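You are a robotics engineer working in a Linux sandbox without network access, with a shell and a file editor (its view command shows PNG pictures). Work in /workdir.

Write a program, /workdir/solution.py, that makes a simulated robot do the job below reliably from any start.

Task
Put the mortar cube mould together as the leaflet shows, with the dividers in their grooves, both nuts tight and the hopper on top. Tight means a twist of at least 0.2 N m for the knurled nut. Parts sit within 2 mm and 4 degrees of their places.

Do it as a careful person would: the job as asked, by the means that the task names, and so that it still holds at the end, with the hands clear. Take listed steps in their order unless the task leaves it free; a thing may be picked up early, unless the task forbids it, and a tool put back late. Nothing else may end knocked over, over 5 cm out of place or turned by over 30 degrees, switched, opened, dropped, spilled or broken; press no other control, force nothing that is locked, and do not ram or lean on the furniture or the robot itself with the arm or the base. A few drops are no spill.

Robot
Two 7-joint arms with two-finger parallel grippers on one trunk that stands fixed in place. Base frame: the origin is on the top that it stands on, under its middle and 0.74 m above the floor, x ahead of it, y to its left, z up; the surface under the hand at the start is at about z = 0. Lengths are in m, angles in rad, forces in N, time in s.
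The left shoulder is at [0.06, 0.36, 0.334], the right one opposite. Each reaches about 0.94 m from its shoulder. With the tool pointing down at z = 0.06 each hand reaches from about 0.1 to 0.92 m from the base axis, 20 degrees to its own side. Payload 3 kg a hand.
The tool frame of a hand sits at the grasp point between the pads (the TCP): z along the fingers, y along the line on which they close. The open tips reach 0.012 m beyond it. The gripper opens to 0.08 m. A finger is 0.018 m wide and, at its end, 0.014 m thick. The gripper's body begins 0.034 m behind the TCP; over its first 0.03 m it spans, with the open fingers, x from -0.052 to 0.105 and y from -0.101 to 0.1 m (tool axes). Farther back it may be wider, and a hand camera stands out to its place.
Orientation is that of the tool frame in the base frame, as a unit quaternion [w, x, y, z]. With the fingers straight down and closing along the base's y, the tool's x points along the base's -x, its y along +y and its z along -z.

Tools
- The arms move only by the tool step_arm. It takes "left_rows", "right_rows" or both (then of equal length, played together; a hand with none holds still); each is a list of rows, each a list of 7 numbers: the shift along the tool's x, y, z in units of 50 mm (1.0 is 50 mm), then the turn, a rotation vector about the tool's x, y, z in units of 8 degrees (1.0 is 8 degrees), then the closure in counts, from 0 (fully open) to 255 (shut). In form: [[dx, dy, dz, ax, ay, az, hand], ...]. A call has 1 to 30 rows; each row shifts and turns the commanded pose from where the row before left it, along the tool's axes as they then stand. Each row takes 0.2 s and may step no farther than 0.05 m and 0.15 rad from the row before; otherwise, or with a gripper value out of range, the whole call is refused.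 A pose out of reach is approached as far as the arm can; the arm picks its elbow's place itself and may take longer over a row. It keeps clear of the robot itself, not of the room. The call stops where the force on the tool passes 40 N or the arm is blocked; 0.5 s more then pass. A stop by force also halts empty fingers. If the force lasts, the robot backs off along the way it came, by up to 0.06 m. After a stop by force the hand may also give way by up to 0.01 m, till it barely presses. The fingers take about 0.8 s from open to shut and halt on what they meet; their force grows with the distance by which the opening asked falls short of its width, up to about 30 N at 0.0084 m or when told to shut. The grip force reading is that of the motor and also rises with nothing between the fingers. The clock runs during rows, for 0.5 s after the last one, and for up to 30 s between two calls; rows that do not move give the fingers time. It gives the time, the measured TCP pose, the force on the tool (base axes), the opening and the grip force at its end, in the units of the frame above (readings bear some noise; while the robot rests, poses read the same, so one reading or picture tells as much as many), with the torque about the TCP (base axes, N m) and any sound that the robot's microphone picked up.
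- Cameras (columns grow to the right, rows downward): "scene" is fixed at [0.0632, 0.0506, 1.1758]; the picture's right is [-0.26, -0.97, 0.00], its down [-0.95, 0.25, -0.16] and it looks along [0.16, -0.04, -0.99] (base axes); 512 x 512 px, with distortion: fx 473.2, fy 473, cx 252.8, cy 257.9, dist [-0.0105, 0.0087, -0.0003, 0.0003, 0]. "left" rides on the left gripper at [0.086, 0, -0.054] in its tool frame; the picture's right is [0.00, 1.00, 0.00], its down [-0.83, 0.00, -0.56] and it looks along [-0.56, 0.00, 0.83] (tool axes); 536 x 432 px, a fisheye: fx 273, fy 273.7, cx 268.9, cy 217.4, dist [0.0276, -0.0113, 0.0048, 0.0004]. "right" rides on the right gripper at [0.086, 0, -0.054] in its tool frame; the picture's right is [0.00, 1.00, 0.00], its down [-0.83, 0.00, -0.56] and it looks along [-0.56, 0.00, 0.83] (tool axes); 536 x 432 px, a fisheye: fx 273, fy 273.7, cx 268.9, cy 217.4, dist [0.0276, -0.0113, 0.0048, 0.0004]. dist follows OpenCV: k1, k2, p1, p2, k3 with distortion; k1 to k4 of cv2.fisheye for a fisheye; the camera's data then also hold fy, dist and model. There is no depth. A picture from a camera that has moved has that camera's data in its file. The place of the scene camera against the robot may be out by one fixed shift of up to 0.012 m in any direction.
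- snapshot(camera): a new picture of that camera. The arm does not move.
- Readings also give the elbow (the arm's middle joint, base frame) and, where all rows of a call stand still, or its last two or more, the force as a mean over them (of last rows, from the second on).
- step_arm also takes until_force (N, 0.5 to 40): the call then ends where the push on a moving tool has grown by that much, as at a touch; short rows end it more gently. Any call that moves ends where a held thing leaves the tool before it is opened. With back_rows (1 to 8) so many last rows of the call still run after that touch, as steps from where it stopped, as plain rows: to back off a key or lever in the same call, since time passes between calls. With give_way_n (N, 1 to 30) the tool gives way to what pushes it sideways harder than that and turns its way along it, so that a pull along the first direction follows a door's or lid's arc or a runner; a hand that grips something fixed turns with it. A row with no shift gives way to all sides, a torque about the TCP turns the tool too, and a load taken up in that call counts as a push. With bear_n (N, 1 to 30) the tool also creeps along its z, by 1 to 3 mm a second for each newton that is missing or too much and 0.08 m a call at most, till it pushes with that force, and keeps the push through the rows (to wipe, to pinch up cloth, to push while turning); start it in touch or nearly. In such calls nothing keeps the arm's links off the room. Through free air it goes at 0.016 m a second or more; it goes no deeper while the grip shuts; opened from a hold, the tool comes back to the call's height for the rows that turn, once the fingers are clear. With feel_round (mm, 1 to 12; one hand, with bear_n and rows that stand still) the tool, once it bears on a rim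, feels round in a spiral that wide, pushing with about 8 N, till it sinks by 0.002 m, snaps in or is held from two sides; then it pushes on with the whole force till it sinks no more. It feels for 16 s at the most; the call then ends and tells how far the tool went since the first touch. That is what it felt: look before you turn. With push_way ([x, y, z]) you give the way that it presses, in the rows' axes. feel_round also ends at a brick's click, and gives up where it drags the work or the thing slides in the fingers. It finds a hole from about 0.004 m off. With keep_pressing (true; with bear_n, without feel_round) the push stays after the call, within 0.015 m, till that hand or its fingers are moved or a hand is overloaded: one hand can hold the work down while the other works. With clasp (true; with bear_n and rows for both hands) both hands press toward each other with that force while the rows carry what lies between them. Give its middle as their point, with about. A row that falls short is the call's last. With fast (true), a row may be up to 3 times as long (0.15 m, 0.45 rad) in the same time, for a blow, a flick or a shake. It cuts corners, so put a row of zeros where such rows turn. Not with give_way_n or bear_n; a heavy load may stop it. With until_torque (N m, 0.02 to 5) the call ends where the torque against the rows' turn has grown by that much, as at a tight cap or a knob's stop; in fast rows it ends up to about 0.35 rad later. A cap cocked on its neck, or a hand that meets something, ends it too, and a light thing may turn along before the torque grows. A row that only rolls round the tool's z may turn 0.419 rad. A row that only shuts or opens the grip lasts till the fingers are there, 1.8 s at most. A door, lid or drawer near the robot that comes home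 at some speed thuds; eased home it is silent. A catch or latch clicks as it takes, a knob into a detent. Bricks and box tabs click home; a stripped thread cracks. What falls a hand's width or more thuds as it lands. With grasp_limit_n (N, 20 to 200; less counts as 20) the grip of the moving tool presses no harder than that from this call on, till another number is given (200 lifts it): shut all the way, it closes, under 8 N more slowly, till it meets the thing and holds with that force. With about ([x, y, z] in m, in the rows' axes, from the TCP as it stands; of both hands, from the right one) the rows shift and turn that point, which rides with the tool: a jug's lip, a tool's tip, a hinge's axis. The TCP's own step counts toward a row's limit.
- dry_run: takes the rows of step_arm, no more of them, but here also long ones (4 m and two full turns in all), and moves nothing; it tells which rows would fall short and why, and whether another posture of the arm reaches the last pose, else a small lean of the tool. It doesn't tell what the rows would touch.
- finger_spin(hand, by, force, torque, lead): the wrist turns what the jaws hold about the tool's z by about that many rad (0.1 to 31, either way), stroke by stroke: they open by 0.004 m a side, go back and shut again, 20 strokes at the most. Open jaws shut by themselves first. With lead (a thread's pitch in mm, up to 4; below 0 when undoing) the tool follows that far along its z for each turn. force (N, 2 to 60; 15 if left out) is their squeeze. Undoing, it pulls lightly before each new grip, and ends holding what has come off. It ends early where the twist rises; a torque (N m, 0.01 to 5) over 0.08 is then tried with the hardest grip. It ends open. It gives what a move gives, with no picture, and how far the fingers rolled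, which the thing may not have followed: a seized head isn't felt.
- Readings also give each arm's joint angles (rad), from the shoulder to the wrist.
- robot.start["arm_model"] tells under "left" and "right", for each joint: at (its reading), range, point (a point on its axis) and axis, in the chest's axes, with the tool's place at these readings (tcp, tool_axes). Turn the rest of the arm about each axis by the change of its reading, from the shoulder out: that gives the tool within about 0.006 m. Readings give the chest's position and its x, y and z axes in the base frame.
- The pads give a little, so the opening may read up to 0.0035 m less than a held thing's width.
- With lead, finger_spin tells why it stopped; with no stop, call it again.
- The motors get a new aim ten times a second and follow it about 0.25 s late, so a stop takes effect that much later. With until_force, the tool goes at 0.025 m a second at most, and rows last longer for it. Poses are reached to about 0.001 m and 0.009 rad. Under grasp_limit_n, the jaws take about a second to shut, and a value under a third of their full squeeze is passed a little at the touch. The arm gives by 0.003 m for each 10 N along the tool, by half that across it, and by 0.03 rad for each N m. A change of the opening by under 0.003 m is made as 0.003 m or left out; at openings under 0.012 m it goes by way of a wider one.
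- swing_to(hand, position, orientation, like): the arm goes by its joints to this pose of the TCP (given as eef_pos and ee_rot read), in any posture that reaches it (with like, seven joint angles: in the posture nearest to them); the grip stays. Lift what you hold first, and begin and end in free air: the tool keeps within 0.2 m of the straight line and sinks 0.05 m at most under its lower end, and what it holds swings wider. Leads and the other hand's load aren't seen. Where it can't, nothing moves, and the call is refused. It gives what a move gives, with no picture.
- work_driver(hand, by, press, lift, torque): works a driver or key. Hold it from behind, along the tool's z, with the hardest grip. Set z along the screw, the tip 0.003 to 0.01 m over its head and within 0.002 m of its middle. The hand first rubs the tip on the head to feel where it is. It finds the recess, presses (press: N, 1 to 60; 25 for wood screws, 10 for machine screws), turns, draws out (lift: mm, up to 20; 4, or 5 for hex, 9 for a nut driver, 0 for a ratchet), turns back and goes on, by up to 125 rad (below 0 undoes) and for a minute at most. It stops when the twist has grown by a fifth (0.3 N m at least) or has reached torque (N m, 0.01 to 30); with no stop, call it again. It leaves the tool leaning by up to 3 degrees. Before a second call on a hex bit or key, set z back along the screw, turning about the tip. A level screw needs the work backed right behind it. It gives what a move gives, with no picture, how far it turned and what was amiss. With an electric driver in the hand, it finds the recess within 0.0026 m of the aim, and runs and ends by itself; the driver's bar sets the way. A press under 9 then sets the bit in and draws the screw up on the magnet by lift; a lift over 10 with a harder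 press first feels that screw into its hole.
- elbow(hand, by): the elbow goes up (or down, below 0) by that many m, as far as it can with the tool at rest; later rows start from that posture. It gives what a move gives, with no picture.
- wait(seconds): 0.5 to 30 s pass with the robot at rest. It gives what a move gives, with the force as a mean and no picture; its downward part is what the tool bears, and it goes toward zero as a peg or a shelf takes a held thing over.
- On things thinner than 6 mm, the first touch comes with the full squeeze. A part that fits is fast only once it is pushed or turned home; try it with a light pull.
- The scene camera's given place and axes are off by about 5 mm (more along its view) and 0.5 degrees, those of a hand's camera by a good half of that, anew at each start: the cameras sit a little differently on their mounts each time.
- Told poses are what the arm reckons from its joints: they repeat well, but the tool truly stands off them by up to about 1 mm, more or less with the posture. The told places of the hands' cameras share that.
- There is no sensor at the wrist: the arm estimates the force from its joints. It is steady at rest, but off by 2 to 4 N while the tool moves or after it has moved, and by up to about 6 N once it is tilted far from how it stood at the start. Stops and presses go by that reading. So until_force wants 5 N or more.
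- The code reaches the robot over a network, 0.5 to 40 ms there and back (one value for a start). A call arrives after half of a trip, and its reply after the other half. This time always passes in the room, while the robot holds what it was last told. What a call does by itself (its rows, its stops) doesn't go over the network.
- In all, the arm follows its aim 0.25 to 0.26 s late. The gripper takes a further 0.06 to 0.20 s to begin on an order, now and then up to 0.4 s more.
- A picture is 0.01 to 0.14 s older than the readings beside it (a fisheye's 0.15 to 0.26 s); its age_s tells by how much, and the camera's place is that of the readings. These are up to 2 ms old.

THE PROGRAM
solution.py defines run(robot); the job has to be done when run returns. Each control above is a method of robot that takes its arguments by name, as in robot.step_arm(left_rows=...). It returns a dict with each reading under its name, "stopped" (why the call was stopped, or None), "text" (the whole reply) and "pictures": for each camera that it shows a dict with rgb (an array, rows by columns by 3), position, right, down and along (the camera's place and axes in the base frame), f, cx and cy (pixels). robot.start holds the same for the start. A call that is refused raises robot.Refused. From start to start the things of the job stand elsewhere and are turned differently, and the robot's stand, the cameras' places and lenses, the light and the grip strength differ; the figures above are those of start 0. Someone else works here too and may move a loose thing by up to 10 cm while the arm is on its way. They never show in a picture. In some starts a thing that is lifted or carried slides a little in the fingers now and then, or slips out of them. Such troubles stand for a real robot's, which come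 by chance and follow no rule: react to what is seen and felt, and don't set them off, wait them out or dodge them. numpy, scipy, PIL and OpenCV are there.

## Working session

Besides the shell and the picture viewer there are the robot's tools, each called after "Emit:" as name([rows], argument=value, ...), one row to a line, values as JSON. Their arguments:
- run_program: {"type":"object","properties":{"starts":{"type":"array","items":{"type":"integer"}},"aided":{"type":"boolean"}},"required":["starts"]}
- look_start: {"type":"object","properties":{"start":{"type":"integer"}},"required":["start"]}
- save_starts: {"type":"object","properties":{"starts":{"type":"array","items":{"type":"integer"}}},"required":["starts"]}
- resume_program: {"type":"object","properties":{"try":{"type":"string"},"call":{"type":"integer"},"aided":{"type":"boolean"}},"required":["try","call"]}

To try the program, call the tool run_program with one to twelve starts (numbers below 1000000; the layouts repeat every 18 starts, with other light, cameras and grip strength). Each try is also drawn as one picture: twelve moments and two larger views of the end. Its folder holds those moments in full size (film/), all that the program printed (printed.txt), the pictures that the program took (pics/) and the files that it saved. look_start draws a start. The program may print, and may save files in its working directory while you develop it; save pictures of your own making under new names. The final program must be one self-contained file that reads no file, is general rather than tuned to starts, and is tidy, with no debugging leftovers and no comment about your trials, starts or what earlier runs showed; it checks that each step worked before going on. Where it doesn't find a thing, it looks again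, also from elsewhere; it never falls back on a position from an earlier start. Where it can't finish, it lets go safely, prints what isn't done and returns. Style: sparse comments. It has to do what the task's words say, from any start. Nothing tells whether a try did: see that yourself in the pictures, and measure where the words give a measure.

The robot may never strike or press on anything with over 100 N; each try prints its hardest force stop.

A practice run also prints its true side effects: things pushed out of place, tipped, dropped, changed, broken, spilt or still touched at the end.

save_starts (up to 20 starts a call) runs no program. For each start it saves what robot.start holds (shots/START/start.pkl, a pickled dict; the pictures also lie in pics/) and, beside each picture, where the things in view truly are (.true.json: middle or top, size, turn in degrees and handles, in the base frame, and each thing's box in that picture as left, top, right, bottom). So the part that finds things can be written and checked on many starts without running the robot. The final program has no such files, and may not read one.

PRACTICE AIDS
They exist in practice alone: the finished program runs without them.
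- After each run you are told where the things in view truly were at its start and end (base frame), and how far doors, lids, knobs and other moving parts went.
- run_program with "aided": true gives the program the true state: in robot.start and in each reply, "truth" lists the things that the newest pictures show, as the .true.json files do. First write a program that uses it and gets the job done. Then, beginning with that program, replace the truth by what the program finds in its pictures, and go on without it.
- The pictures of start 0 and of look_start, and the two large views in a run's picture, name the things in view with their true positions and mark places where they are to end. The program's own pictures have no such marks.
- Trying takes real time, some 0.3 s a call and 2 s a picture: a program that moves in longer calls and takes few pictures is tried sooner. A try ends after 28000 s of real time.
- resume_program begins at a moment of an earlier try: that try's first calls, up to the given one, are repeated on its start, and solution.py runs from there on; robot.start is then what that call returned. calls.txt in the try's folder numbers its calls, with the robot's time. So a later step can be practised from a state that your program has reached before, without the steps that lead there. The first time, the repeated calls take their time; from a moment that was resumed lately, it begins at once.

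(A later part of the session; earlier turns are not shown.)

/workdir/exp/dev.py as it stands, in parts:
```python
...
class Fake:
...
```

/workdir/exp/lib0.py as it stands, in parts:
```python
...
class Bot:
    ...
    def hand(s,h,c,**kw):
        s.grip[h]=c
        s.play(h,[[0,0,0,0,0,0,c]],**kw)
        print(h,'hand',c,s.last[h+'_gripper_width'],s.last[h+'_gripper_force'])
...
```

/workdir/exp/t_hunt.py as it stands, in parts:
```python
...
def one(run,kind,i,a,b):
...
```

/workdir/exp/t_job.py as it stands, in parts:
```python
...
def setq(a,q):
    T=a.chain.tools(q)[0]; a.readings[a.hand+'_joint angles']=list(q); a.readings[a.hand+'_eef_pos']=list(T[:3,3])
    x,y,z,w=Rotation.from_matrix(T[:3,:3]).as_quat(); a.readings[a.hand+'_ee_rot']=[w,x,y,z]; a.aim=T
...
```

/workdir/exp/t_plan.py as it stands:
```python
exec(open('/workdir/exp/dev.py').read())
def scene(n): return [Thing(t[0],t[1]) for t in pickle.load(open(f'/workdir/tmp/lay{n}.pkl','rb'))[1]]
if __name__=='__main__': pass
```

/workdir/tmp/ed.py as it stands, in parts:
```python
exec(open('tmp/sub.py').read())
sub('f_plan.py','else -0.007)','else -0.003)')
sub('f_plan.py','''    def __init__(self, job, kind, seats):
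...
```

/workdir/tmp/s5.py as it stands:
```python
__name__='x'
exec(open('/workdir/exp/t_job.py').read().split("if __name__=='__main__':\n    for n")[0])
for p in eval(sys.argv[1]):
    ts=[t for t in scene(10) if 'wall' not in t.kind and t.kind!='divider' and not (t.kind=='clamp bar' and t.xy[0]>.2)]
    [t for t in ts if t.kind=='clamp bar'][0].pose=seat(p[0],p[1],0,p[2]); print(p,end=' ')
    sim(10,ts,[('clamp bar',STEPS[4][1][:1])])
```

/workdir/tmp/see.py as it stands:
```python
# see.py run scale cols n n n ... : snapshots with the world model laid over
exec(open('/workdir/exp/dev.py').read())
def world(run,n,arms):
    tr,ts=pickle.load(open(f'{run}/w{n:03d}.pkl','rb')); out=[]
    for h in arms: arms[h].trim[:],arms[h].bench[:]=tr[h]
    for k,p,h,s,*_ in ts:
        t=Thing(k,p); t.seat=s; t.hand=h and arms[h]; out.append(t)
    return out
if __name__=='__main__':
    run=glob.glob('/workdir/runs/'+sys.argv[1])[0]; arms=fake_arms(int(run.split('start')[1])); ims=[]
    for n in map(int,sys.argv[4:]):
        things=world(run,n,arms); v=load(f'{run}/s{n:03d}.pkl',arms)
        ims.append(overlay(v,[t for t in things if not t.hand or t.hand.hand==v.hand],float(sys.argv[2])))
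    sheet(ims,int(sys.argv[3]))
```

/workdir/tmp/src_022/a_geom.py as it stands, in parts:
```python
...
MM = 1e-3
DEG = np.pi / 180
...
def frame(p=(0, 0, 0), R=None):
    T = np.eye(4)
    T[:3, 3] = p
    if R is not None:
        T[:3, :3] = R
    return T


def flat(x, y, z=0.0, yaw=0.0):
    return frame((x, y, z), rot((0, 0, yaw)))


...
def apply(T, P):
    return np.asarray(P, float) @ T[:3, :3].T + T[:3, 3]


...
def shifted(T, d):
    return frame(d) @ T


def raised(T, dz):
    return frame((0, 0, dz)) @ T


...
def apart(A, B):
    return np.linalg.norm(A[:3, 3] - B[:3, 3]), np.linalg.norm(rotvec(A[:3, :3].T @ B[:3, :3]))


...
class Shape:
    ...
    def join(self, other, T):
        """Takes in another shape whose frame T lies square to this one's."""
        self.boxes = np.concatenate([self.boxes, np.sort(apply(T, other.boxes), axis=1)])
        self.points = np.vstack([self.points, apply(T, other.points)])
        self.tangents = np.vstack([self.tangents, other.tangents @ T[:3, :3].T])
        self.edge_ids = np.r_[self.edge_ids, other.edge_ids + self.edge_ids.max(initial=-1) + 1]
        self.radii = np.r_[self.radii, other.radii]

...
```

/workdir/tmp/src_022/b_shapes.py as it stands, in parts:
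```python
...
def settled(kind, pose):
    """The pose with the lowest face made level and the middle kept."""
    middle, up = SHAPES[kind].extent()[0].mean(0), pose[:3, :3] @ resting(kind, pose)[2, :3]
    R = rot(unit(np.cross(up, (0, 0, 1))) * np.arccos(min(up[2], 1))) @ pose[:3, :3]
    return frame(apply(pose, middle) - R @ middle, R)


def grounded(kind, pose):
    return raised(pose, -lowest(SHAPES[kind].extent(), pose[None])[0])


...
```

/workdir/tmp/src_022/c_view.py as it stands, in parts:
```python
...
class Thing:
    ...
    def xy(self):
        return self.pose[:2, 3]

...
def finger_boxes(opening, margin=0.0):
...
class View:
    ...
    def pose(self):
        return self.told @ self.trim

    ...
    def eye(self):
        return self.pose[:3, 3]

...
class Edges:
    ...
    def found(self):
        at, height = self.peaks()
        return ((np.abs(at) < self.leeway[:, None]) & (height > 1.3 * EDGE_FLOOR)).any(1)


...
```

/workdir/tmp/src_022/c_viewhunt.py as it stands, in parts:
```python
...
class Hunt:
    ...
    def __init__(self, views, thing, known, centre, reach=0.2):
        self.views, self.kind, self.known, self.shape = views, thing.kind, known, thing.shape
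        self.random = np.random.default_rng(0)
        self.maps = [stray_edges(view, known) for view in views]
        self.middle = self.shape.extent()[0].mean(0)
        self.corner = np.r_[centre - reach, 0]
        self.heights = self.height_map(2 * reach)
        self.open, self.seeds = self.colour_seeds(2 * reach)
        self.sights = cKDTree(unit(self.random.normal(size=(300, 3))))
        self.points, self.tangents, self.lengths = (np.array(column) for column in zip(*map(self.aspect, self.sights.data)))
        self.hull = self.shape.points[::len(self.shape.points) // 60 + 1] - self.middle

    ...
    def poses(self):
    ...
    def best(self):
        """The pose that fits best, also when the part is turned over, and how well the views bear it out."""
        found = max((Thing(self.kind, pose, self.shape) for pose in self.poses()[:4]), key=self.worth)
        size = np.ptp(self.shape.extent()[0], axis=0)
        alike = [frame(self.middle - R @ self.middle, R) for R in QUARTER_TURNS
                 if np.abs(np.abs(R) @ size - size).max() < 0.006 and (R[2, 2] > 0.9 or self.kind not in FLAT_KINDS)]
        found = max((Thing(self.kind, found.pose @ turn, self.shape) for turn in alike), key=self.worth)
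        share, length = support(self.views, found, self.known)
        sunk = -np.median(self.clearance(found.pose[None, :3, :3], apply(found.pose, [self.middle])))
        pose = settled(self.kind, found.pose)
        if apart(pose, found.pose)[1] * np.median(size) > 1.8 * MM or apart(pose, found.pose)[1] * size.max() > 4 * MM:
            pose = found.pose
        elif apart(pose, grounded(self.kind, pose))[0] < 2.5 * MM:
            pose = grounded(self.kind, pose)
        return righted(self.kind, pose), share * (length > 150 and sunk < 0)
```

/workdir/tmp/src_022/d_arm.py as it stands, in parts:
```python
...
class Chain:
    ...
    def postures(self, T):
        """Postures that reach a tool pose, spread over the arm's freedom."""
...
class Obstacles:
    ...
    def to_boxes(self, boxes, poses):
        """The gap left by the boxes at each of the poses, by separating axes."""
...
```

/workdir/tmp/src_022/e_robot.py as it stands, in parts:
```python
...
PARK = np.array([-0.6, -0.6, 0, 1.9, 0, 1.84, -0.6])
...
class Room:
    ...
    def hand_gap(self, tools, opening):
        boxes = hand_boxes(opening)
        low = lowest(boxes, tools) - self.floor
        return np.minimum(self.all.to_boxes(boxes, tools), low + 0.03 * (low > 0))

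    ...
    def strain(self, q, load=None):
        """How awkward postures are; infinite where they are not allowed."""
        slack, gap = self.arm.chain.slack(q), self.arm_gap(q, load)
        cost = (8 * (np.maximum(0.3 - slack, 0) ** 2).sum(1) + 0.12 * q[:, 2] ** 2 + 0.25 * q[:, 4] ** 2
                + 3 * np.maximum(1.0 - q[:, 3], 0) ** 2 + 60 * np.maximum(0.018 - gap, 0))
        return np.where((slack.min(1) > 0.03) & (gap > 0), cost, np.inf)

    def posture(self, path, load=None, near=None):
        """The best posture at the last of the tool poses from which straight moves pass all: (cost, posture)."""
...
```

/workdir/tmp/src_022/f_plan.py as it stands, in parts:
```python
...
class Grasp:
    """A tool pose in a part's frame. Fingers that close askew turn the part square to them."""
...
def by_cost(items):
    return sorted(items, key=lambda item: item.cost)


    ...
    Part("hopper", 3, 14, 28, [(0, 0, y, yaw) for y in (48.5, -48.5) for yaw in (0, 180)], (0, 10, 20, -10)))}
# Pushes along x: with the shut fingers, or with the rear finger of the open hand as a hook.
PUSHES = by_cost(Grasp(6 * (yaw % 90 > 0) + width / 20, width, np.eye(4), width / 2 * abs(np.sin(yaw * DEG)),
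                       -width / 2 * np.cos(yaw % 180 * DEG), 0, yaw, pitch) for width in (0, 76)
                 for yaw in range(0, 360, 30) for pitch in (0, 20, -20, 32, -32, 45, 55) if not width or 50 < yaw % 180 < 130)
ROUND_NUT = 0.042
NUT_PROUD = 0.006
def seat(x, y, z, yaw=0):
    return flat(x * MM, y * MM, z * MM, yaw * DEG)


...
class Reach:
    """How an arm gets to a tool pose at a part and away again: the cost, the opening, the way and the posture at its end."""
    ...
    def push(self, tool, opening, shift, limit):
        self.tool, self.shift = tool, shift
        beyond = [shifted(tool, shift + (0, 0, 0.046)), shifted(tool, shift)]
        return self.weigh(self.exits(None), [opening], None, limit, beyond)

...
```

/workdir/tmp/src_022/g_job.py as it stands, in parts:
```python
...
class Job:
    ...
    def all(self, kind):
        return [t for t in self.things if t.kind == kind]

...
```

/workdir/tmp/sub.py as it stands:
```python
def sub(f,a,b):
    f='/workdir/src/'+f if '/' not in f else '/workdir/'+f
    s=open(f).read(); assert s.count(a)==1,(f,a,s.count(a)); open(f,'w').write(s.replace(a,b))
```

```bash
cd /workdir && export OMP_NUM_THREADS=1 && cat tmp/top.py && python tmp/top.py 10 4 && grep '^##' runs/022_start10/log.txt runs/022_start46/log.txt | cut -c1-220
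```

```text
exec(open('/workdir/exp/t_plan.py').read().split("if __name__")[0])
S=330
def top(things,title=''):
    im=np.full((int(.95*S),int(1.5*S),3),255,np.uint8)
    def draw(boxes,T,c,fill=False):
        for b in boxes:
            P=apply(T,[(b[0,0],b[0,1],0),(b[1,0],b[0,1],0),(b[1,0],b[1,1],0),(b[0,0],b[1,1],0)])
            uv=np.rint(np.c_[.75-P[:,1],.8-P[:,0]]*S*8).astype(np.int32)
            (cv2.fillPoly(im,[uv],c,cv2.LINE_AA,3) if fill else cv2.polylines(im,[uv],True,c,1,cv2.LINE_AA,3))
    for t in things: draw(t.shape.extent(),t.pose,{'middle wall':(0,0,0),'side wall':(200,0,200),'base':(0,150,0),'leaflet':(200,200,0),'clamp bar':(0,0,255),'hopper':(255,0,0)}.get(t.kind,(0,160,200)),'wall' in t.kind)
    draw(MAST[:3],np.eye(4),(128,)*3)
    for y in(.36,-.36): draw(PEDESTAL,flat(.06,y),(128,)*3)
    cv2.putText(im,title,(4,14),0,.5,(0,0,0)); im[:,-1]=im[-1]=0
    return im
if __name__=='__main__':
    sheet([top(scene(int(n)),n) for n in sys.argv[1:]],3)
runs/022_start10/log.txt:## c56 plan middle wall left 0.3 from [157 -80] grasp [0 0] pitch 0 skew 0 seat [0 0] cpu 0
runs/022_start10/log.txt:## seated middle wall  [0.0 0.1 0.1][-0.1 0.2 0.1] [0.84 866.24]
runs/022_start10/log.txt:## c85 plan side wall left 0.0 from [259 -129] grasp [0 0] pitch 0 skew 0 seat [0 54] cpu 0
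runs/022_start10/log.txt:## seated side wall  [-0.3 0.1 0.2][-0.1 0.1 0.0] [0.93 802.71]
runs/022_start10/log.txt:## c113 plan side wall right 0.3 from [234 244] grasp [0 0] pitch 0 skew 0 seat [0 -54] cpu 1
runs/022_start10/log.txt:## seated side wall  [-0.2 -0.2 0.4][-0.1 -0.0 0.0] [0.99 795.52]
runs/022_start10/log.txt:## c146 plan clamp bar right 0.1 from [143 193] grasp [0 0] pitch -10 skew 0 to [400.0 240.0 0.0][0.0 0.0 -45.0] cpu 17
runs/022_start10/log.txt:## c172 plan shove clamp bar left [-94.0 217.8 19.3][-150.4 -42.2 -62.3] [50.0 1.2 0.0] [43.3 221.1 0.0][0.0 0.0 1.4] cpu 39
runs/022_start10/log.txt:## hunt clamp bar s48+3 [45.0 223.5 -0.7][-0.3 3.8 -177.9] up [0.00 -0.04 1.00] 0.89 cpu 3
runs/022_start10/log.txt:## shoved None clamp bar [43.3 221.1 0.0][0.0 0.0 1.4] [45.0 223.5 -0.7][-0.3 3.8 -177.9]
runs/022_start10/log.txt:## c202 plan clamp bar None cpu 35
runs/022_start10/log.txt:## c202 end
runs/022_start46/log.txt:## c56 plan middle wall left 0.3 from [157 -80] grasp [0 0] pitch 0 skew 0 seat [0 0] cpu 0
runs/022_start46/log.txt:## seated middle wall  [0.2 -0.3 0.5][-0.5 0.2 0.0] [0.91 911.13]
runs/022_start46/log.txt:## c85 plan side wall right 0.3 from [233 243] grasp [0 0] pitch 0 skew 0 seat [0 -54] cpu 1
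runs/022_start46/log.txt:## seated side wall  [-0.0 -0.1 0.5][-0.1 0.0 -0.1] [0.99 793.97]
runs/022_start46/log.txt:## c117 plan side wall left 0.0 from [259 -129] grasp [0 0] pitch 0 skew 0 seat [0 54] cpu 0
runs/022_start46/log.txt:## seated side wall  [0.3 -0.1 0.5][-0.0 0.0 -0.1] [0.96 781.55]
runs/022_start46/log.txt:## c148 plan clamp bar right 0.1 from [143 193] grasp [0 0] pitch -10 skew 0 to [400.0 240.0 0.0][-0.0 -0.0 -90.0] cpu 15
runs/022_start46/log.txt:## c176 plan shove clamp bar left [-94.4 217.5 19.3][-150.4 -42.1 -62.3] [50.0 1.1 0.0] [42.8 220.7 0.0][0.0 0.0 1.3] cpu 41
runs/022_start46/log.txt:## hunt clamp bar s48+3 [44.6 221.4 0.5][-0.4 -2.6 -177.6] up [0.01 0.03 1.00] 0.92 cpu 3
runs/022_start46/log.txt:## shoved None clamp bar [42.8 220.7 0.0][0.0 0.0 1.3] [44.6 221.4 0.5][-0.4 -2.6 -177.6]
runs/022_start46/log.txt:## c205 plan clamp bar None cpu 34
runs/022_start46/log.txt:## c205 end
```

View /workdir/tmp/m.png

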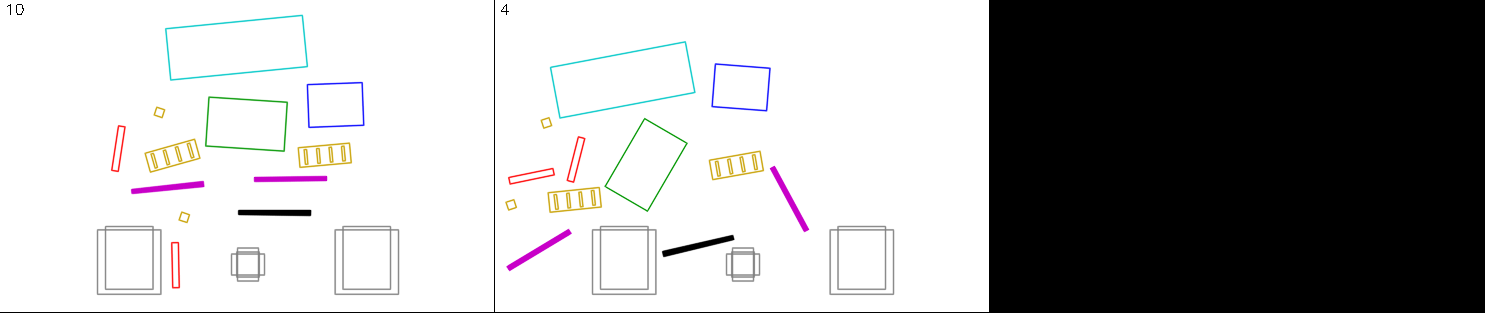

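```bash
cd /workdir && ls runs/022_start10 | head -20; ls runs/022_start10/film; ls runs/*.png | tail -3; sed -n '/c172 plan/,$p' runs/022_start10/log.txt | cut -c1-230
```

```text
c113.pkl
c146.pkl
c172.pkl
c202.pkl
c56.pkl
c85.pkl
calls.txt
film
film.png
log.txt
pics
printed.txt
s000.pkl
s001.pkl
s002.pkl
s003.pkl
s004.pkl
s005.pkl
s006.pkl
s007.pkl
00_0s.png
01_18s.png
02_40s.png
03_62s.png
04_94s.png
05_112s.png
06_127s.png
07_149s.png
08_179s.png
09_223s.png
10_284s.png
11_324s.png
## c172 plan shove clamp bar left [-94.0 217.8 19.3][-150.4 -42.2 -62.3] [50.0 1.2 0.0] [43.3 221.1 0.0][0.0 0.0 1.4] cpu 39
c173 270s swing_to r n=0  p=[630.5 -225.0 412.8] F=[-1.2 -0.4 -1.3] Tz=0.23 w=0.0472 J=[0.16 0.11 0.07 1.71 0.01 1.37 -1.37] dq=0.02
c174 272s swing_to r n=0  p=[329.7 -544.6 616.6] F=[-1.4 0.1 -0.5] Tz=0.0 w=0.0472 J=[-0.57 -0.60 -0.02 1.90 -0.01 1.84 -0.59] dq=0.03
c175 276s swing_to l n=0  p=[286.0 294.9 519.7] F=[-1.1 -1.6 -0.1] Tz=-0.03 w=0.0349 J=[0.52 -0.96 -0.26 2.35 0.08 1.79 -0.71] dq=0.01
c176 278s swing_to l n=0  p=[69.8 196.9 405.2] F=[-1.4 -2.3 -0.6] Tz=-0.19 w=0.0349 J=[1.58 -1.30 -0.47 2.79 0.19 1.75 -0.86] dq=0.04
c177 281s swing_to l n=0  p=[-208.5 348.5 431.3] F=[-2.6 2.1 -4.8] Tz=-0.29 w=0.0349 J=[2.04 -0.66 0.69 2.25 0.34 2.12 -0.14] dq=0.02
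c178 283s swing_to l n=0  p=[-94.0 217.6 106.4] F=[-1.5 1.8 -1.9] Tz=-0.36 w=0.0349 J=[1.78 0.02 0.68 2.79 -0.11 1.13 -0.04] dq=0.02
c179 284s wait l n=0 seconds=0.5 p=[-94.2 217.6 106.5] F=[-1.6 1.8 -1.9] Tz=-0.34 w=0.0349
snap s047 left
# confirm clamp bar  [-1.6 220.1 0.0][0.0 0.0 1.2] [0.99 561.72]
c181 285s step_arm l n=1  p=[-94.2 217.6 106.5] F=[-1.6 1.8 -1.9] Tz=-0.34 w=0.0
c182 289s step_arm l n=4 until_force=10 p=[-93.6 217.9 19.9] F=[-3.5 3.0 -1.3] Tz=-0.53 w=0.0
c183 292s step_arm l n=13  p=[-43.5 219.7 19.3] F=[-2.9 3.3 -4.3] Tz=-0.3 w=0.0
c184 293s step_arm l n=2  p=[-47.9 219.5 19.4] F=[-1.4 1.4 -2.5] Tz=-0.25 w=0.0
c185 295s step_arm l n=5  p=[-93.8 218.6 106.2] F=[-0.8 1.7 -1.0] Tz=-0.22 w=0.0
c186 296s step_arm l n=1  p=[-93.8 218.7 106.1] F=[-0.8 1.6 -1.0] Tz=-0.24 w=0.04
c187 298s swing_to l n=0  p=[14.3 192.0 197.9] F=[-1.4 2.4 -3.4] Tz=-0.16 w=0.04 J=[2.05 -0.62 -0.02 3.00 -0.20 1.33 -0.22] dq=0.01
c188 299s wait l n=0 seconds=0.5 p=[14.5 192.0 197.5] F=[-1.8 2.2 -4.1] Tz=-0.17 w=0.04
snap s048 left
c190 302s swing_to l n=0  p=[-62.3 277.1 439.8] F=[-2.3 0.0 -2.9] Tz=-0.21 w=0.04 J=[2.26 -1.25 0.28 2.64 -0.01 1.91 -0.45] dq=0.03
c191 304s swing_to l n=0  p=[64.3 161.1 510.0] F=[-1.6 -0.3 -1.8] Tz=-0.11 w=0.04 J=[1.29 -1.04 0.20 2.39 0.00 1.88 -0.51] dq=0.02
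c192 306s swing_to l n=0  p=[288.6 241.0 570.4] F=[-1.6 -0.9 -1.4] Tz=-0.17 w=0.04 J=[0.36 -0.82 0.09 2.15 -0.00 1.86 -0.55] dq=0.01
c193 308s swing_to l n=0  p=[328.1 544.7 616.6] F=[-0.8 -0.7 -1.5] Tz=0.04 w=0.04 J=[-0.57 -0.60 -0.02 1.90 -0.01 1.84 -0.59] dq=0.03
c194 312s swing_to r n=0  p=[105.4 159.1 179.4] F=[-1.3 -1.8 0.3] Tz=-0.04 w=0.0472 J=[0.23 0.36 1.20 2.37 -0.41 0.60 -0.62] dq=0.01
c195 313s wait r n=0 seconds=0.5 p=[106.3 158.9 179.4] F=[-1.6 -1.4 0.2] Tz=0.06 w=0.0472
snap s049 right
c197 316s swing_to r n=0  p=[328.6 -543.9 617.0] F=[-0.6 -0.1 -0.3] Tz=0.24 w=0.0472 J=[-0.56 -0.60 -0.02 1.90 -0.01 1.84 -0.58] dq=0.04
c198 318s swing_to l n=0  p=[345.5 448.5 498.4] F=[-1.3 -1.6 -1.7] Tz=0.01 w=0.04 J=[0.35 -0.83 -0.43 2.27 -0.22 1.75 0.00] dq=0.02
c199 321s swing_to l n=0  p=[309.6 278.2 330.8] F=[-2.7 -0.6 -1.6] Tz=-0.06 w=0.04 J=[1.23 -1.04 -0.81 2.64 -0.42 1.64 0.57] dq=0.01
c200 323s swing_to l n=0  p=[71.7 192.1 197.4] F=[-1.2 -0.6 -2.3] Tz=-0.05 w=0.04 J=[2.19 -1.36 -1.27 3.00 -0.69 1.61 1.23] dq=0.09
c201 324s wait l n=0 seconds=0.5 p=[72.1 192.1 197.5] F=[-1.3 -0.6 -2.4] Tz=-0.05 w=0.04
snap s050 left
## hunt clamp bar s48+3 [45.0 223.5 -0.7][-0.3 3.8 -177.9] up [0.00 -0.04 1.00] 0.89 cpu 3
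## shoved None clamp bar [43.3 221.1 0.0][0.0 0.0 1.4] [45.0 223.5 -0.7][-0.3 3.8 -177.9]
## c202 plan clamp bar None cpu 35
!! Traceback (most recent call last):
  File "solution.py", line 2513, in _guard
    try: f(*a)
         ~^^^^
  File "solution.py", line 2560, in _exp
    for _ in range(2): job.persist(lambda:_right(job,'clamp bar'))
                       ~~~~~~~~~~~^^^^^^^^^^^^^^^^^^^^^^^^^^^^^^^^
  File "solution.py", line 2380, in persist
    return work()
  File "solution.py", line 2560, in <lambda>
    for _ in range(2): job.persist(lambda:_right(job,'clamp bar'))
                                          ~~~~~~^^^^^^^^^^^^^^^^^
  File "solution.py", line 2547, in _right
    if plan is None: raise Lost('no plan')
                     ^^^^^^^^^^^^^^^^^^^^^
<run_path>.Lost: no plan

## c202 endls: cannot access 'runs/*.png': No such file or directory
```

```bash
cd /workdir && export OMP_NUM_THREADS=1 && cat > tmp/s6.py <<'EOF'
exec(open('/workdir/exp/t_job.py').read().split("if __name__=='__main__':\n    for n")[0])
ts=[t for t in scene(10) if 'wall' not in t.kind and t.kind!='divider' and t.kind!='nut']
job=Job(Fake(10)); job.things=ts; job.floor=0
for a in job.arms: setq(a,PARK)
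th=min(job.all('clamp bar'),key=lambda t:t.xy[0])
rooms=[job.room(a,th) for a in job.arms]
# for each orientation, x range along y=Y in which a finger's front contact can be
Y=float(sys.argv[1])
res=[]
for room in rooms:
  for yaw in range(0,360,15):
    for pitch in (0,10,-10,20,-20,32,-32,45,-45,55):
      for side in (0,1,-1):
        if side and not 20<yaw%180<160: continue
        w=76*abs(side)
        g=Grasp(0,w,np.eye(4),side*w/2*abs(np.sin(yaw*DEG)),-side*w/2*np.cos(yaw%180*DEG),0,yaw,pitch)
        xs=np.arange(-.09,.08,.01)
        T=np.array([flat(x-.016,Y,.005)@g.pose for x in xs])
        hg=room.hand_gap(T,g.width)
        ok=[]
        for x,t,h in zip(xs,T,hg):
            c=np.inf
            if h>0:
                q=room.arm.chain.postures(t)
                if len(q): c=room.strain(q).min()
            ok.append(c)
        if np.isfinite(ok).sum()>2: res.append((max(x for x,c in zip(xs,ok) if np.isfinite(c)),room.arm.hand[0],yaw,pitch,side,''.join('.' if not np.isfinite(c) else str(min(9,int(c))) for c in ok)))
print('x from -90')
for r in sorted(res)[::-1][:40]: print('%.2f'%r[0],*r[1:])
EOF
time python tmp/s6.py 0.221
```

```text
x from -90
0.07 r 315 45 -1 ......22........1
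0.07 r 300 45 -1 .............2222
0.07 r 300 32 -1 21111111222.22111
0.07 r 120 -32 0 ..............111
0.07 r 120 -32 -1 21111111222.22111
0.07 r 105 -32 1 2......11.......1
0.07 r 105 -32 0 11111112111111211
0.07 r 105 -32 -1 ...21111121111111
0.07 r 90 -32 1 22222211111111111
0.07 r 90 -32 0 ....2222221111111
0.07 r 90 -32 -1 ........222222111
0.07 r 75 -32 1 ...........222111
0.07 r 75 -32 0 ..............222
0.07 l 315 45 -1 ......11........1
0.07 l 300 45 -1 ............11110
0.07 l 300 32 -1 01111111111.11111
0.07 l 225 32 1 0000000011......2
0.07 l 120 -20 -1 11111111........2
0.07 l 120 -32 0 ..............333
0.07 l 120 -32 -1 01111111111.11111
0.07 l 105 -20 -1 0000000112.....22
0.07 l 105 -32 0 0000111111222...3
0.07 l 105 -32 -1 00001111111111111
0.07 l 90 -32 1 001111122.......3
0.07 l 75 -20 1 11....2222......2
0.07 l 75 -32 1 000111112.......2
0.07 l 60 -32 1 00000001111111111
0.07 l 45 -32 1 0000000011......2
0.06 l 105 -10 -1 11111111122.2222.
0.06 l 90 -32 -1 0000000001111112.
0.06 l 60 -20 1 11.......2222222.
0.05 r 285 32 -1 ...2111122....2..
0.05 l 285 32 -1 0000111111....1..
0.05 l 90 -20 -1 000001122222222..
0.04 l 75 -20 0 00122..2....22...
0.04 l 75 -32 -1 00000000011222...
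0.02 l 105 -20 0 11122.....22.....
0.02 l 90 -32 0 000001111112.....
0.01 l 75 -32 0 00000000112......
-0.00 l 225 45 0 0000000001.......
real	1m32.197s
user	1m26.179s
sys	0m5.750s
```

```bash
cd /workdir && export OMP_NUM_THREADS=1 && cat > tmp/s7.py <<'EOF'
exec(open('/workdir/exp/t_job.py').read().split("if __name__=='__main__':\n    for n")[0])
ts=[t for t in scene(10) if 'wall' not in t.kind and t.kind!='divider' and t.kind!='nut']
job=Job(Fake(10)); job.things=ts; job.floor=0
for a in job.arms: setq(a,PARK)
th=min(job.all('clamp bar'),key=lambda t:t.xy[0])
rooms={a.hand[0]:job.room(a,th) for a in job.arms}
for X in (0,45):
  th.pose=seat(X,221.5,0,0)
  for h,yaw,pitch,side in (('r',90,-32,0),('r',105,-32,0),('r',120,-32,-1),('r',90,-32,-1),('l',105,-32,-1),('l',60,-32,1),('l',90,-32,-1),('l',90,-32,0),('l',120,-32,-1),('l',300,32,-1),('l',90,-20,-1)):
    w=76*abs(side); room=rooms[h]
    g=Grasp(0,w,np.eye(4),side*w/2*abs(np.sin(yaw*DEG)),-side*w/2*np.cos(yaw%180*DEG),0,yaw,pitch)
    contact=th.pose@frame((-.0685,0,.0045))
    reach,tool=Reach(room,th.kind,th.pose),contact@g.pose
    tools = np.array([shifted(tool, -back * MM * contact[:3, 0]) for back in range(0, 40, 2)])
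    clear = reach.own.to_boxes(finger_boxes(g.width), tools) > 2 * MM
    if not clear.any(): print(X,h,yaw,pitch,side,'not clear'); continue
    tool=tools[clear][0]
    cs=[Reach(room,th.kind,th.pose).push(tool,g.width,L*contact[:3,0],50).cost for L in (.02,.035,.05,.065,.095)]
    ups=[room.posture([raised(tool,z)])[0] for z in (0,.02,.046,.086,.15)]
    line=[room.posture([tool,shifted(tool,(L,0,0))])[0] for L in (.02,.035,.05,.065,.095)]
    print(X,h,yaw,pitch,side,np.round(cs,1),'up',np.round(ups,1),'line',np.round(line,1),flush=True)
EOF
time python tmp/s7.py
```

```text
0 r 90 -32 0 [inf inf inf inf inf] up [inf inf inf inf inf] line [inf inf inf inf inf]
0 r 105 -32 0 [inf inf inf inf inf] up [1.5 1.6 1.8 inf inf] line [1.7 1.9 2.  2.1 2.1]
0 r 120 -32 -1 [inf inf inf inf inf] up [1.8 1.7 1.8 inf inf] line [1.9 1.9 1.9 2.1 inf]
0 r 90 -32 -1 [inf inf inf inf inf] up [inf inf inf inf inf] line [inf inf inf inf inf]
0 l 105 -32 -1 [inf inf inf inf inf] up [0.7 0.7 0.7 1.  1. ] line [0.9 1.1 1.2 1.3 1.4]
0 l 60 -32 1 [inf inf inf inf inf] up [0.6 0.7 0.5 0.9 0.8] line [0.6 1.  1.2 1.3 inf]
0 l 90 -32 -1 [inf inf inf inf inf] up [0.3 0.4 0.4 0.4 0.4] line [0.4 0.4 0.6 0.9 1.1]
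0 l 90 -32 0 [inf inf inf inf inf] up [0.4 0.5 0.6 0.9 0.8] line [0.8 1.  1.  1.1 inf]
0 l 120 -32 -1 [inf inf inf inf inf] up [1.  1.  1.1 1.  1. ] line [1.2 1.2 1.2 1.4 inf]
0 l 300 32 -1 [2.4 2.2 2.4 2.8 inf] up [1.  1.  0.9 1.  1. ] line [1.2 1.2 1.2 1.4 inf]
0 l 90 -20 -1 [1.2 1.5 inf inf inf] up [0.5 0.6 0.9 1.  0.8] line [0.7 1.  2.2 2.6 inf]
45 r 90 -32 0 [inf inf inf inf inf] up [2.1 2.1 1.9 inf inf] line [2.1 2.1 2.3 2.3 2.3]
45 r 105 -32 0 [inf inf inf inf inf] up [2.  1.7 1.4 1.  inf] line [2.1 2.1 2.  2.  2.3]
45 r 120 -32 -1 [inf inf inf inf inf] up [1.8 1.6 1.2 1.1 2.5] line [2.1 2.3 inf inf inf]
45 r 90 -32 -1 [inf inf inf inf inf] up [inf inf inf inf inf] line [inf inf inf inf inf]
45 l 105 -32 -1 [inf inf inf inf inf] up [1.2 1.3 1.2 1.4 1.2] line [1.3 1.3 1.4 1.4 2. ]
45 l 60 -32 1 [inf inf inf inf inf] up [1.2 2.1 inf inf 1.4] line [1.3 1.7 inf inf inf]
45 l 90 -32 -1 [inf inf inf inf inf] up [0.5 0.6 0.6 0.9 0.8] line [0.9 1.  1.1 1.9 inf]
45 l 90 -32 0 [inf inf inf inf inf] up [1.  1.5 1.2 1.2 1. ] line [1.1 1.9 2.  2.4 inf]
45 l 120 -32 -1 [inf inf inf inf inf] up [1.1 1.2 1.3 1.4 1.2] line [1.4 1.7 inf inf inf]
45 l 300 32 -1 [2.7 3.  inf inf inf] up [1.1 1.2 1.3 1.4 1.2] line [1.4 1.7 inf inf inf]
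45 l 90 -20 -1 [inf inf inf inf inf] up [1.4 1.4 inf inf 1.4] line [2.3 2.7 inf inf inf]
real	0m10.739s
user	0m10.222s
sys	0m0.472s
```

```bash
cd /workdir && export OMP_NUM_THREADS=1 && python - <<'EOF'
exec(open('tmp/sub.py').read())
sub('f_plan.py','''# Pushes along x: with the shut fingers, or with the rear finger of the open hand as a hook.
PUSHES = by_cost(Grasp(6 * (yaw % 90 > 0) + width / 20, width, np.eye(4), width / 2 * abs(np.sin(yaw * DEG)),
                       -width / 2 * np.cos(yaw % 180 * DEG), 0, yaw, pitch) for width in (0, 76)
                 for yaw in range(0, 360, 30) for pitch in (0, 20, -20, 32, -32, 45, 55) if not width or 50 < yaw % 180 < 130)
''','''# Pushes along x: with the shut fingers, or with one finger of the open hand.
PUSHES = by_cost(Grasp(6 * (yaw % 90 > 0) + abs(out) / 10, 2 * abs(out), np.eye(4), out * np.sin(yaw % 180 * DEG),
                       -out * np.cos(yaw % 180 * DEG), 0, yaw, pitch)
                 for out, yaw, pitch in itertools.product((0, 38, -38), range(0, 360, 30), (0, 20, -20, -28, 32, 45, 55))
                 if not out or 50 < yaw % 180 < 130)
''')
EOF
(python tmp/s5.py "(45,223.5,2),(0,220,1),(60,222,2),(30,225,-3)" > tmp/a.txt &  python tmp/s5.py "(75,222,2),(0,230,-5),(20,215,6),(50,230,8)" > tmp/b.txt; wait; cat tmp/a.txt tmp/b.txt)
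```

```text
(45, 223.5, 2) 10: | cla R0.1p-10> SHOVEright[-0.08  0.2   0.02 -1.27 -2.3  -0.37][94.94  3.32  0.  ] R2.7p32o58> L0.2 | 57s max plan 35s swings 12 14rad
(0, 220, 1) 10: | cla R0.1p-10> SHOVEleft[-0.13  0.22  0.02 -1.97  1.93  0.49][64.99  1.13  0.  ] SHOVEright[-0.07  0.2   0.02 -2.41  1.47  0.6 ][94.9  -4.35  0.  ] R1.6p20o25 | 75s max plan 35s swings 16 14rad
(60, 222, 2) 10: | cla R0.1p-10> SHOVEright[-0.07  0.19  0.02 -2.48  1.38  0.62][94.94  3.32  0.  ] R1.8p20o58> L0.2 | 47s max plan 27s swings 12 12rad
(30, 225, -3) 10: | cla R0.1p-10> SHOVEleft[-0.1   0.21  0.02 -1.38 -2.25 -0.4 ][94.87 -4.97  0.  ] R2.9p32o58> NOWAY1 L0.2 | 52s max plan 21s swings 12 13rad
(75, 222, 2) 10: | cla R0.1p-10> SHOVEright[-0.02  0.22  0.02 -1.99  1.92  0.49][94.94  3.32  0.  ] R1.4p20o25 | 22s max plan 11s swings 8 6rad
(0, 230, -5) 10: | cla R0.1p-10> SHOVEleft[-0.09  0.23  0.02 -2.32 -1.21 -0.96][94.64 -8.28  0.  ] SHOVEright[-0.    0.22  0.02 -1.98  1.93  0.49][94.97  2.45  0.  ] R1.5p20o25 | 45s max plan 16s swings 15 14rad
(20, 215, 6) 10: | cla R0.1p-10> SHOVEleft[-0.11  0.21  0.02 -2.06  1.85  0.51][64.64  6.79  0.  ] SHOVEright[-0.01  0.21  0.02 -1.99  1.91  0.5 ][94.92  3.93  0.  ] R1.5p10o25 | 80s max plan 40s swings 15 14rad
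(50, 230, 8) 10: | cla R0.1p-10> SHOVEright[-0.04  0.22  0.02 -2.09  1.82  0.52][49.51  6.96  0.  ] SHOVEleft[-0.03  0.2   0.02 -1.1  -2.14 -0.46][94.56  9.11  0.  ] R1.7p20o25 | 77s max plan 43s swings 10 11rad
```

```bash
cd /workdir && export OMP_NUM_THREADS=1 && python - <<'EOF'
exec(open('tmp/sub.py').read())
sub('c_viewhunt.py','''        self.random = np.random.default_rng(0)
''','''        self.random, self.last = np.random.default_rng(0), grounded(thing.kind, settled(thing.kind, thing.pose))
''')
sub('c_viewhunt.py','''for pose in self.poses()[:4]), key''','''for pose in [*self.poses()[:4], self.last]), key''')
sub('c_viewhunt.py','''        if apart(pose, found.pose)[1] * np.median(size) > 1.8 * MM or apart(pose, found.pose)[1] * size.max() > 4 * MM:
''','''        if np.abs(apply(pose - found.pose, self.shape.points)).max() > 0.9 * MM + size.max() / 200:
''')
EOF
(python exp/t_hunt.py "range(0,18)" h1 > tmp/a.txt & python exp/t_hunt.py "range(18,37)" h2 > tmp/b.txt; wait; cat tmp/a.txt tmp/b.txt | cut -c1-150)
```

```text
36 10 side wall sup 0.87 3148 up [0. 0. 1.] z 15 55 away 24 ('err 1', [0.015, 0.055]) 4+5s
36 19 middle wall sup 0.87 4209 up [ 0.27 -0.94  0.18] z 1 80 away 52 ('err 1', [0.0, 0.081]) 4+5s
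36 28 divider sup 0.72 791 up [0. 0. 1.] z -0 40 away 13 ('err 1', [0.0, 0.04]) 3+5s
36 37 divider sup 0.75 983 up [-0.  1.  0.] z 0 8 away 113 ('err 0', [0.0, 0.008]) 3+5s
36 48 nut sup 0.60 567 up [1.   0.   0.03] z 17 42 away 64 ('err 416', [0.0, 0.017]) 4+4s
45 10 side wall sup 0.93 3095 up [ 0.11 -0.99  0.  ] z 0 38 away 70 ('err 1', [0.0, 0.038]) 3+5s
45 19 middle wall sup 0.69 4485 up [0. 0. 1.] z 17 57 away 33 ('err 1', [0.015, 0.059]) 3+5s
45 28 side wall sup 0.93 2000 up [-0.1   0.97  0.23] z -1 43 away 199 ('err 124', [0.0, 0.038]) 4+6s
45 37 divider sup 0.83 859 up [0.2  0.81 0.55] z -1 36 away 22 ('err 1', [-0.001, 0.036]) 4+5s
45 48 clamp bar sup 0.87 1727 up [ 0. -1. -0.] z 15 35 away 14 ('err 1', [0.015, 0.035]) 3+6s
45 57 nut sup 0.52 454 up [0.73 0.   0.68] z -1 29 away 99 ('err 2', [-0.006, 0.035]) 3+4s
46 36 divider sup 0.77 957 up [-0. -1.  0.] z 0 8 away 74 ('err 1', [0.0, 0.008]) 3+5s
46 45 divider sup 0.82 961 up [-0.  1.  0.] z 0 8 away 35 ('err 1', [0.0, 0.008]) 3+5s
46 54 divider sup 0.84 491 up [ 0. -1.  0.] z 0 8 away 224 ('err 1', [0.0, 0.008]) 3+5s
46 63 clamp bar sup 0.88 2001 up [-0.  0.  1.] z 47 65 away 32 ('err 1', [0.047, 0.065]) 3+6s
46 72 nut sup 0.78 431 up [0. 0. 1.] z 15 32 away 13 ('err 357', [0.0, 0.017]) 3+5s
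46 81 divider sup 0.90 619 up [0. 1. 0.] z 0 8 away 116 ('err 0', [0.0, 0.008]) 3+5s
46 90 hopper sup 0.87 7308 up [-0.05 -0.46  0.89] z 1 103 away 41 ('err 0', [0.0, 0.104]) 2+6s
48 10 side wall sup 0.94 3577 up [ 0. -0.  1.] z 15 55 away 15 ('err 1', [0.015, 0.055]) 4+5s
48 19 middle wall sup 0.93 4090 up [-0.  1.  0.] z 0 14 away 63 ('err 1', [0.0, 0.014]) 4+6s
48 34 side wall sup 0.91 3487 up [0.08 0.   1.  ] z -0 57 away 73 ('err 1', [0.0, 0.058]) 4+5s
48 43 divider sup 0.79 913 up [-0. -0.  1.] z 15 55 away 84 ('err 1', [0.015, 0.055]) 4+5s
48 52 divider sup 0.79 855 up [ 0. -0.  1.] z -0 40 away 76 None 4+5s
48 61 clamp bar sup 0.90 1622 up [-0. -1.  0.] z 0 20 away 24 None 3+6s
49 10 side wall sup 0.92 4403 up [0.07 1.   0.01] z 15 44 away 42 ('err 0', [0.015, 0.044]) 3+6s
49 19 middle wall sup 0.87 4132 up [-0.22  0.15  0.96] z -0 89 away 39 ('err 1', [0.0, 0.089]) 3+6s
49 34 side wall sup 0.90 3676 up [0. 1. 0.] z 0 14 away 48 ('err 1', [0.0, 0.014]) 4+5s
49 43 divider sup 0.79 626 up [-0.02  0.92  0.4 ] z -1 23 away 14 ('err 0', [0.0, 0.022]) 3+5s
49 52 divider sup 0.78 1055 up [ 0. -1.  0.] z 0 8 away 137 ('err 1', [0.0, 0.008]) 3+5s
49 61 clamp bar sup 0.91 2239 up [0. 0. 1.] z -0 18 away 15 ('err 1', [0.0, 0.018]) 3+5s
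49 70 nut sup 0.62 466 up [1.   0.   0.01] z 1 26 away 40 ('err 415', [0.0, 0.017]) 2+3s
53 10 side wall sup 0.94 4624 up [-0.  1.  0.] z 15 29 away 31 ('err 0', [0.015, 0.029]) 4+5s
53 19 middle wall sup 0.93 4412 up [-0.15  0.    0.99] z -0 71 away 23 ('err 1', [0.0, 0.071]) 4+6s
53 34 side wall sup 0.93 3484 up [-0.17 -0.1   0.98] z 0 79 away 18 ('err 0', [0.0, 0.078]) 3+6s
53 43 divider sup 0.83 952 up [0.43 0.9  0.01] z -0 26 away 55 ('err 1', [0.0, 0.026]) 3+5s
53 52 divider sup 0.72 959 up [-0.32 -0.93  0.17] z 14 43 away 34 ('err 1', [0.015, 0.042]) 3+5s
53 61 clamp bar sup 0.88 2106 up [ 0.  1. -0.] z 0 20 away 8 ('err 0', [0.0, 0.02]) 3+5s
```

```bash
cd /workdir && export OMP_NUM_THREADS=1 && grep -n '^## \(hunt\|c.*TROUBLE\)' runs/022_start3/log.txt runs/022_start12/log.txt | cut -c1-170 | head -40; cat > tmp/h9.py <<'EOF'
__name__='x'
exec(open('/workdir/exp/t_hunt.py').read().split("if __name__=='__main__':\n    cs")[0])
run,kind,a,n=sys.argv[1],sys.argv[2],int(sys.argv[3]),int(sys.argv[4])
im=one('/workdir/runs/'+run,kind,lambda ts:[t for t in ts if t.kind==kind and t.astray][0],a,a+n)
cv2.imwrite('/workdir/tmp/m.png',im)
EOF
python tmp/h9.py 022_start3 'side wall' 52 5
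```

```text
runs/022_start3/log.txt:193:## hunt side wall s36+5 [303.2 -109.8 7.0][89.8 7.1 7.1] up [0.00 1.00 0.00] 0.93 cpu 5
runs/022_start3/log.txt:252:## c196 TROUBLE Missing('the side wall slipped out of the fingers')
runs/022_start3/log.txt:277:## hunt side wall s52+5 [542.2 -89.9 18.1][18.4 -16.6 -93.8] up [-0.04 0.37 0.93] 0.39 cpu 5
runs/022_start3/log.txt:296:## hunt side wall s57+5 [584.5 60.0 11.7][-5.8 6.9 -97.5] up [-0.00 -0.14 0.99] 0.27 cpu 5
runs/022_start3/log.txt:323:## hunt side wall s62+5 [567.4 -14.6 17.9][-57.4 -39.5 84.0] up [-0.20 -0.87 0.46] 0.36 cpu 4
runs/022_start3/log.txt:346:## hunt side wall s67+5 [-6.9 -243.1 30.6][30.2 -61.7 -150.1] up [-0.23 0.72 0.66] 0.15 cpu 4
runs/022_start3/log.txt:376:## hunt side wall s72+5 [-40.7 -283.2 7.2][-11.7 112.7 -132.7] up [0.04 -0.99 0.16] 0.42 cpu 4
runs/022_start3/log.txt:395:## hunt side wall s77+5 [573.0 50.2 6.0][36.6 -46.7 -90.0] up [0.04 0.80 0.60] 0.15 cpu 5
runs/022_start3/log.txt:413:## hunt side wall s82+5 [644.5 -737.8 0.0][-0.0 0.0 102.3] up [-0.00 0.00 1.00] 0.36 cpu 4
runs/022_start3/log.txt:439:## hunt side wall s87+5 [-41.0 183.7 0.4][25.9 23.8 81.6] up [-0.01 0.53 0.85] 0.21 cpu 5
runs/022_start3/log.txt:459:## hunt side wall s92+5 [-39.6 -436.0 6.9][-73.4 6.8 -9.9] up [0.01 -0.96 0.28] 0.41 cpu 5
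runs/022_start3/log.txt:477:## hunt side wall s97+5 [559.6 760.9 9.8][-34.1 -1.4 -17.1] up [0.11 -0.55 0.83] 0.27 cpu 5
runs/022_start3/log.txt:494:## hunt side wall s102+5 [-51.1 435.8 7.4][-9.5 102.7 -136.2] up [-0.01 -0.96 0.28] 0.39 cpu 4
runs/022_start3/log.txt:496:## c427 TROUBLE Lost('the side wall was not found again')
runs/022_start3/log.txt:520:## hunt side wall s107+5 [553.7 -121.0 15.9][-23.9 26.4 -101.0] up [0.04 -0.51 0.86] 0.28 cpu 5
runs/022_start3/log.txt:539:## hunt side wall s112+5 [578.2 49.8 2.8][-10.5 12.6 -97.2] up [-0.00 -0.25 0.97] 0.21 cpu 4
runs/022_start3/log.txt:560:## hunt side wall s117+5 [564.4 -98.4 12.4][-27.0 -37.0 80.9] up [0.13 -0.65 0.74] 0.39 cpu 5
runs/022_start3/log.txt:585:## hunt side wall s122+5 [6.8 -241.7 39.5][10.4 63.1 -128.2] up [-0.38 -0.67 0.64] 0.24 cpu 5
runs/022_start3/log.txt:610:## hunt side wall s127+5 [-79.0 -168.8 0.1][10.1 9.4 83.6] up [-0.00 0.22 0.98] 0.21 cpu 5
runs/022_start3/log.txt:628:## hunt side wall s132+5 [578.8 88.5 4.7][-43.8 -41.8 75.3] up [0.04 -0.83 0.56] 0.10 cpu 5
runs/022_start3/log.txt:646:## hunt side wall s137+5 [651.0 -768.0 4.4][-1.6 1.5 102.4] up [-0.03 0.00 1.00] 0.38 cpu 5
runs/022_start3/log.txt:676:## hunt side wall s142+5 [-33.2 168.5 2.5][-46.9 -42.0 76.3] up [-0.00 -0.85 0.53] 0.31 cpu 5
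runs/022_start3/log.txt:696:## hunt side wall s147+5 [-31.8 -437.4 6.9][-73.2 6.9 -9.8] up [0.01 -0.96 0.29] 0.50 cpu 5
runs/022_start3/log.txt:707:## c625 TROUBLE Missing('the side wall is not where it was')
runs/022_start3/log.txt:714:## hunt side wall s153+2 [83.9 -563.2 28.6][18.9 93.0 -142.8] up [-0.26 -0.88 0.39] 0.70 cpu 2
runs/022_start3/log.txt:722:## c636 TROUBLE Missing('the side wall is not where it was')
runs/022_start3/log.txt:744:## hunt side wall s156+5 [-40.5 -437.2 8.3][-70.1 6.6 -10.2] up [0.01 -0.94 0.34] 0.32 cpu 5
runs/022_start3/log.txt:764:## hunt side wall s161+5 [2.4 -444.2 6.7][-73.4 6.8 -10.0] up [0.01 -0.96 0.28] 0.42 cpu 5
runs/022_start3/log.txt:791:## hunt side wall s166+5 [-78.1 -172.3 3.3][33.0 29.3 79.8] up [0.00 0.65 0.76] 0.18 cpu 5
runs/022_start3/log.txt:809:## hunt side wall s171+5 [649.0 -759.6 4.0][-2.1 2.1 102.4] up [-0.04 0.00 1.00] 0.49 cpu 5
runs/022_start3/log.txt:827:## hunt side wall s176+5 [443.7 -140.8 7.0][-90.0 1.2 -1.2] up [0.00 -1.00 0.00] 0.95 cpu 5
runs/022_start3/log.txt:906:## hunt divider s192+5 [269.5 107.3 3.9][5.4 -124.8 -124.8] up [0.00 1.00 0.00] 0.88 cpu 5
runs/022_start3/log.txt:957:## c837 TROUBLE Missing('the clamp bar is not where it was')
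runs/022_start3/log.txt:974:## hunt clamp bar s206+5 [561.7 332.1 0.0][-0.0 0.0 -119.4] up [-0.00 -0.00 1.00] 0.95 cpu 4
runs/022_start3/log.txt:1019:## hunt nut s215+5 [468.6 460.1 -0.3][0.0 0.0 -0.0] up [-0.00 0.00 1.00] 0.73 cpu 3
runs/022_start3/log.txt:1071:## hunt divider s224+5 [427.0 371.0 22.3][127.2 -0.2 127.2] up [1.00 0.00 0.00] 0.56 cpu 4
runs/022_start12/log.txt:207:## hunt side wall s36+5 [325.0 -189.1 5.2][28.4 -72.5 -120.5] up [0.00 0.88 0.47] 0.85 cpu 5
runs/022_start12/log.txt:279:## hunt side wall s49+5 [355.9 -221.3 7.0][85.4 33.5 33.5] up [-0.00 1.00 0.00] 0.90 cpu 5
runs/022_start12/log.txt:354:## c281 TROUBLE Trouble("the right arm was stopped: stopped (right hand): the arm was blocked (arm near the robot's body); the commanded pose
runs/022_start12/log.txt:441:## hunt divider s80+5 [484.9 -71.9 3.9][3.2 125.8 125.8] up [0.00 1.00 0.00] 0.92 cpu 5Traceback (most recent call last):
  File "/workdir/tmp/h9.py", line 4, in <module>
    im=one('/workdir/runs/'+run,kind,lambda ts:[t for t in ts if t.kind==kind and t.astray][0],a,a+n)
  File "<string>", line 15, in one
  File "/workdir/tmp/h9.py", line 4, in <lambda>
    im=one('/workdir/runs/'+run,kind,lambda ts:[t for t in ts if t.kind==kind and t.astray][0],a,a+n)
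                                               ~~~~~~~~~~~~~~~~~~~~~~~~~~~~~~~~~~~~~~~~~~~~^^^
IndexError: list index out of range
```

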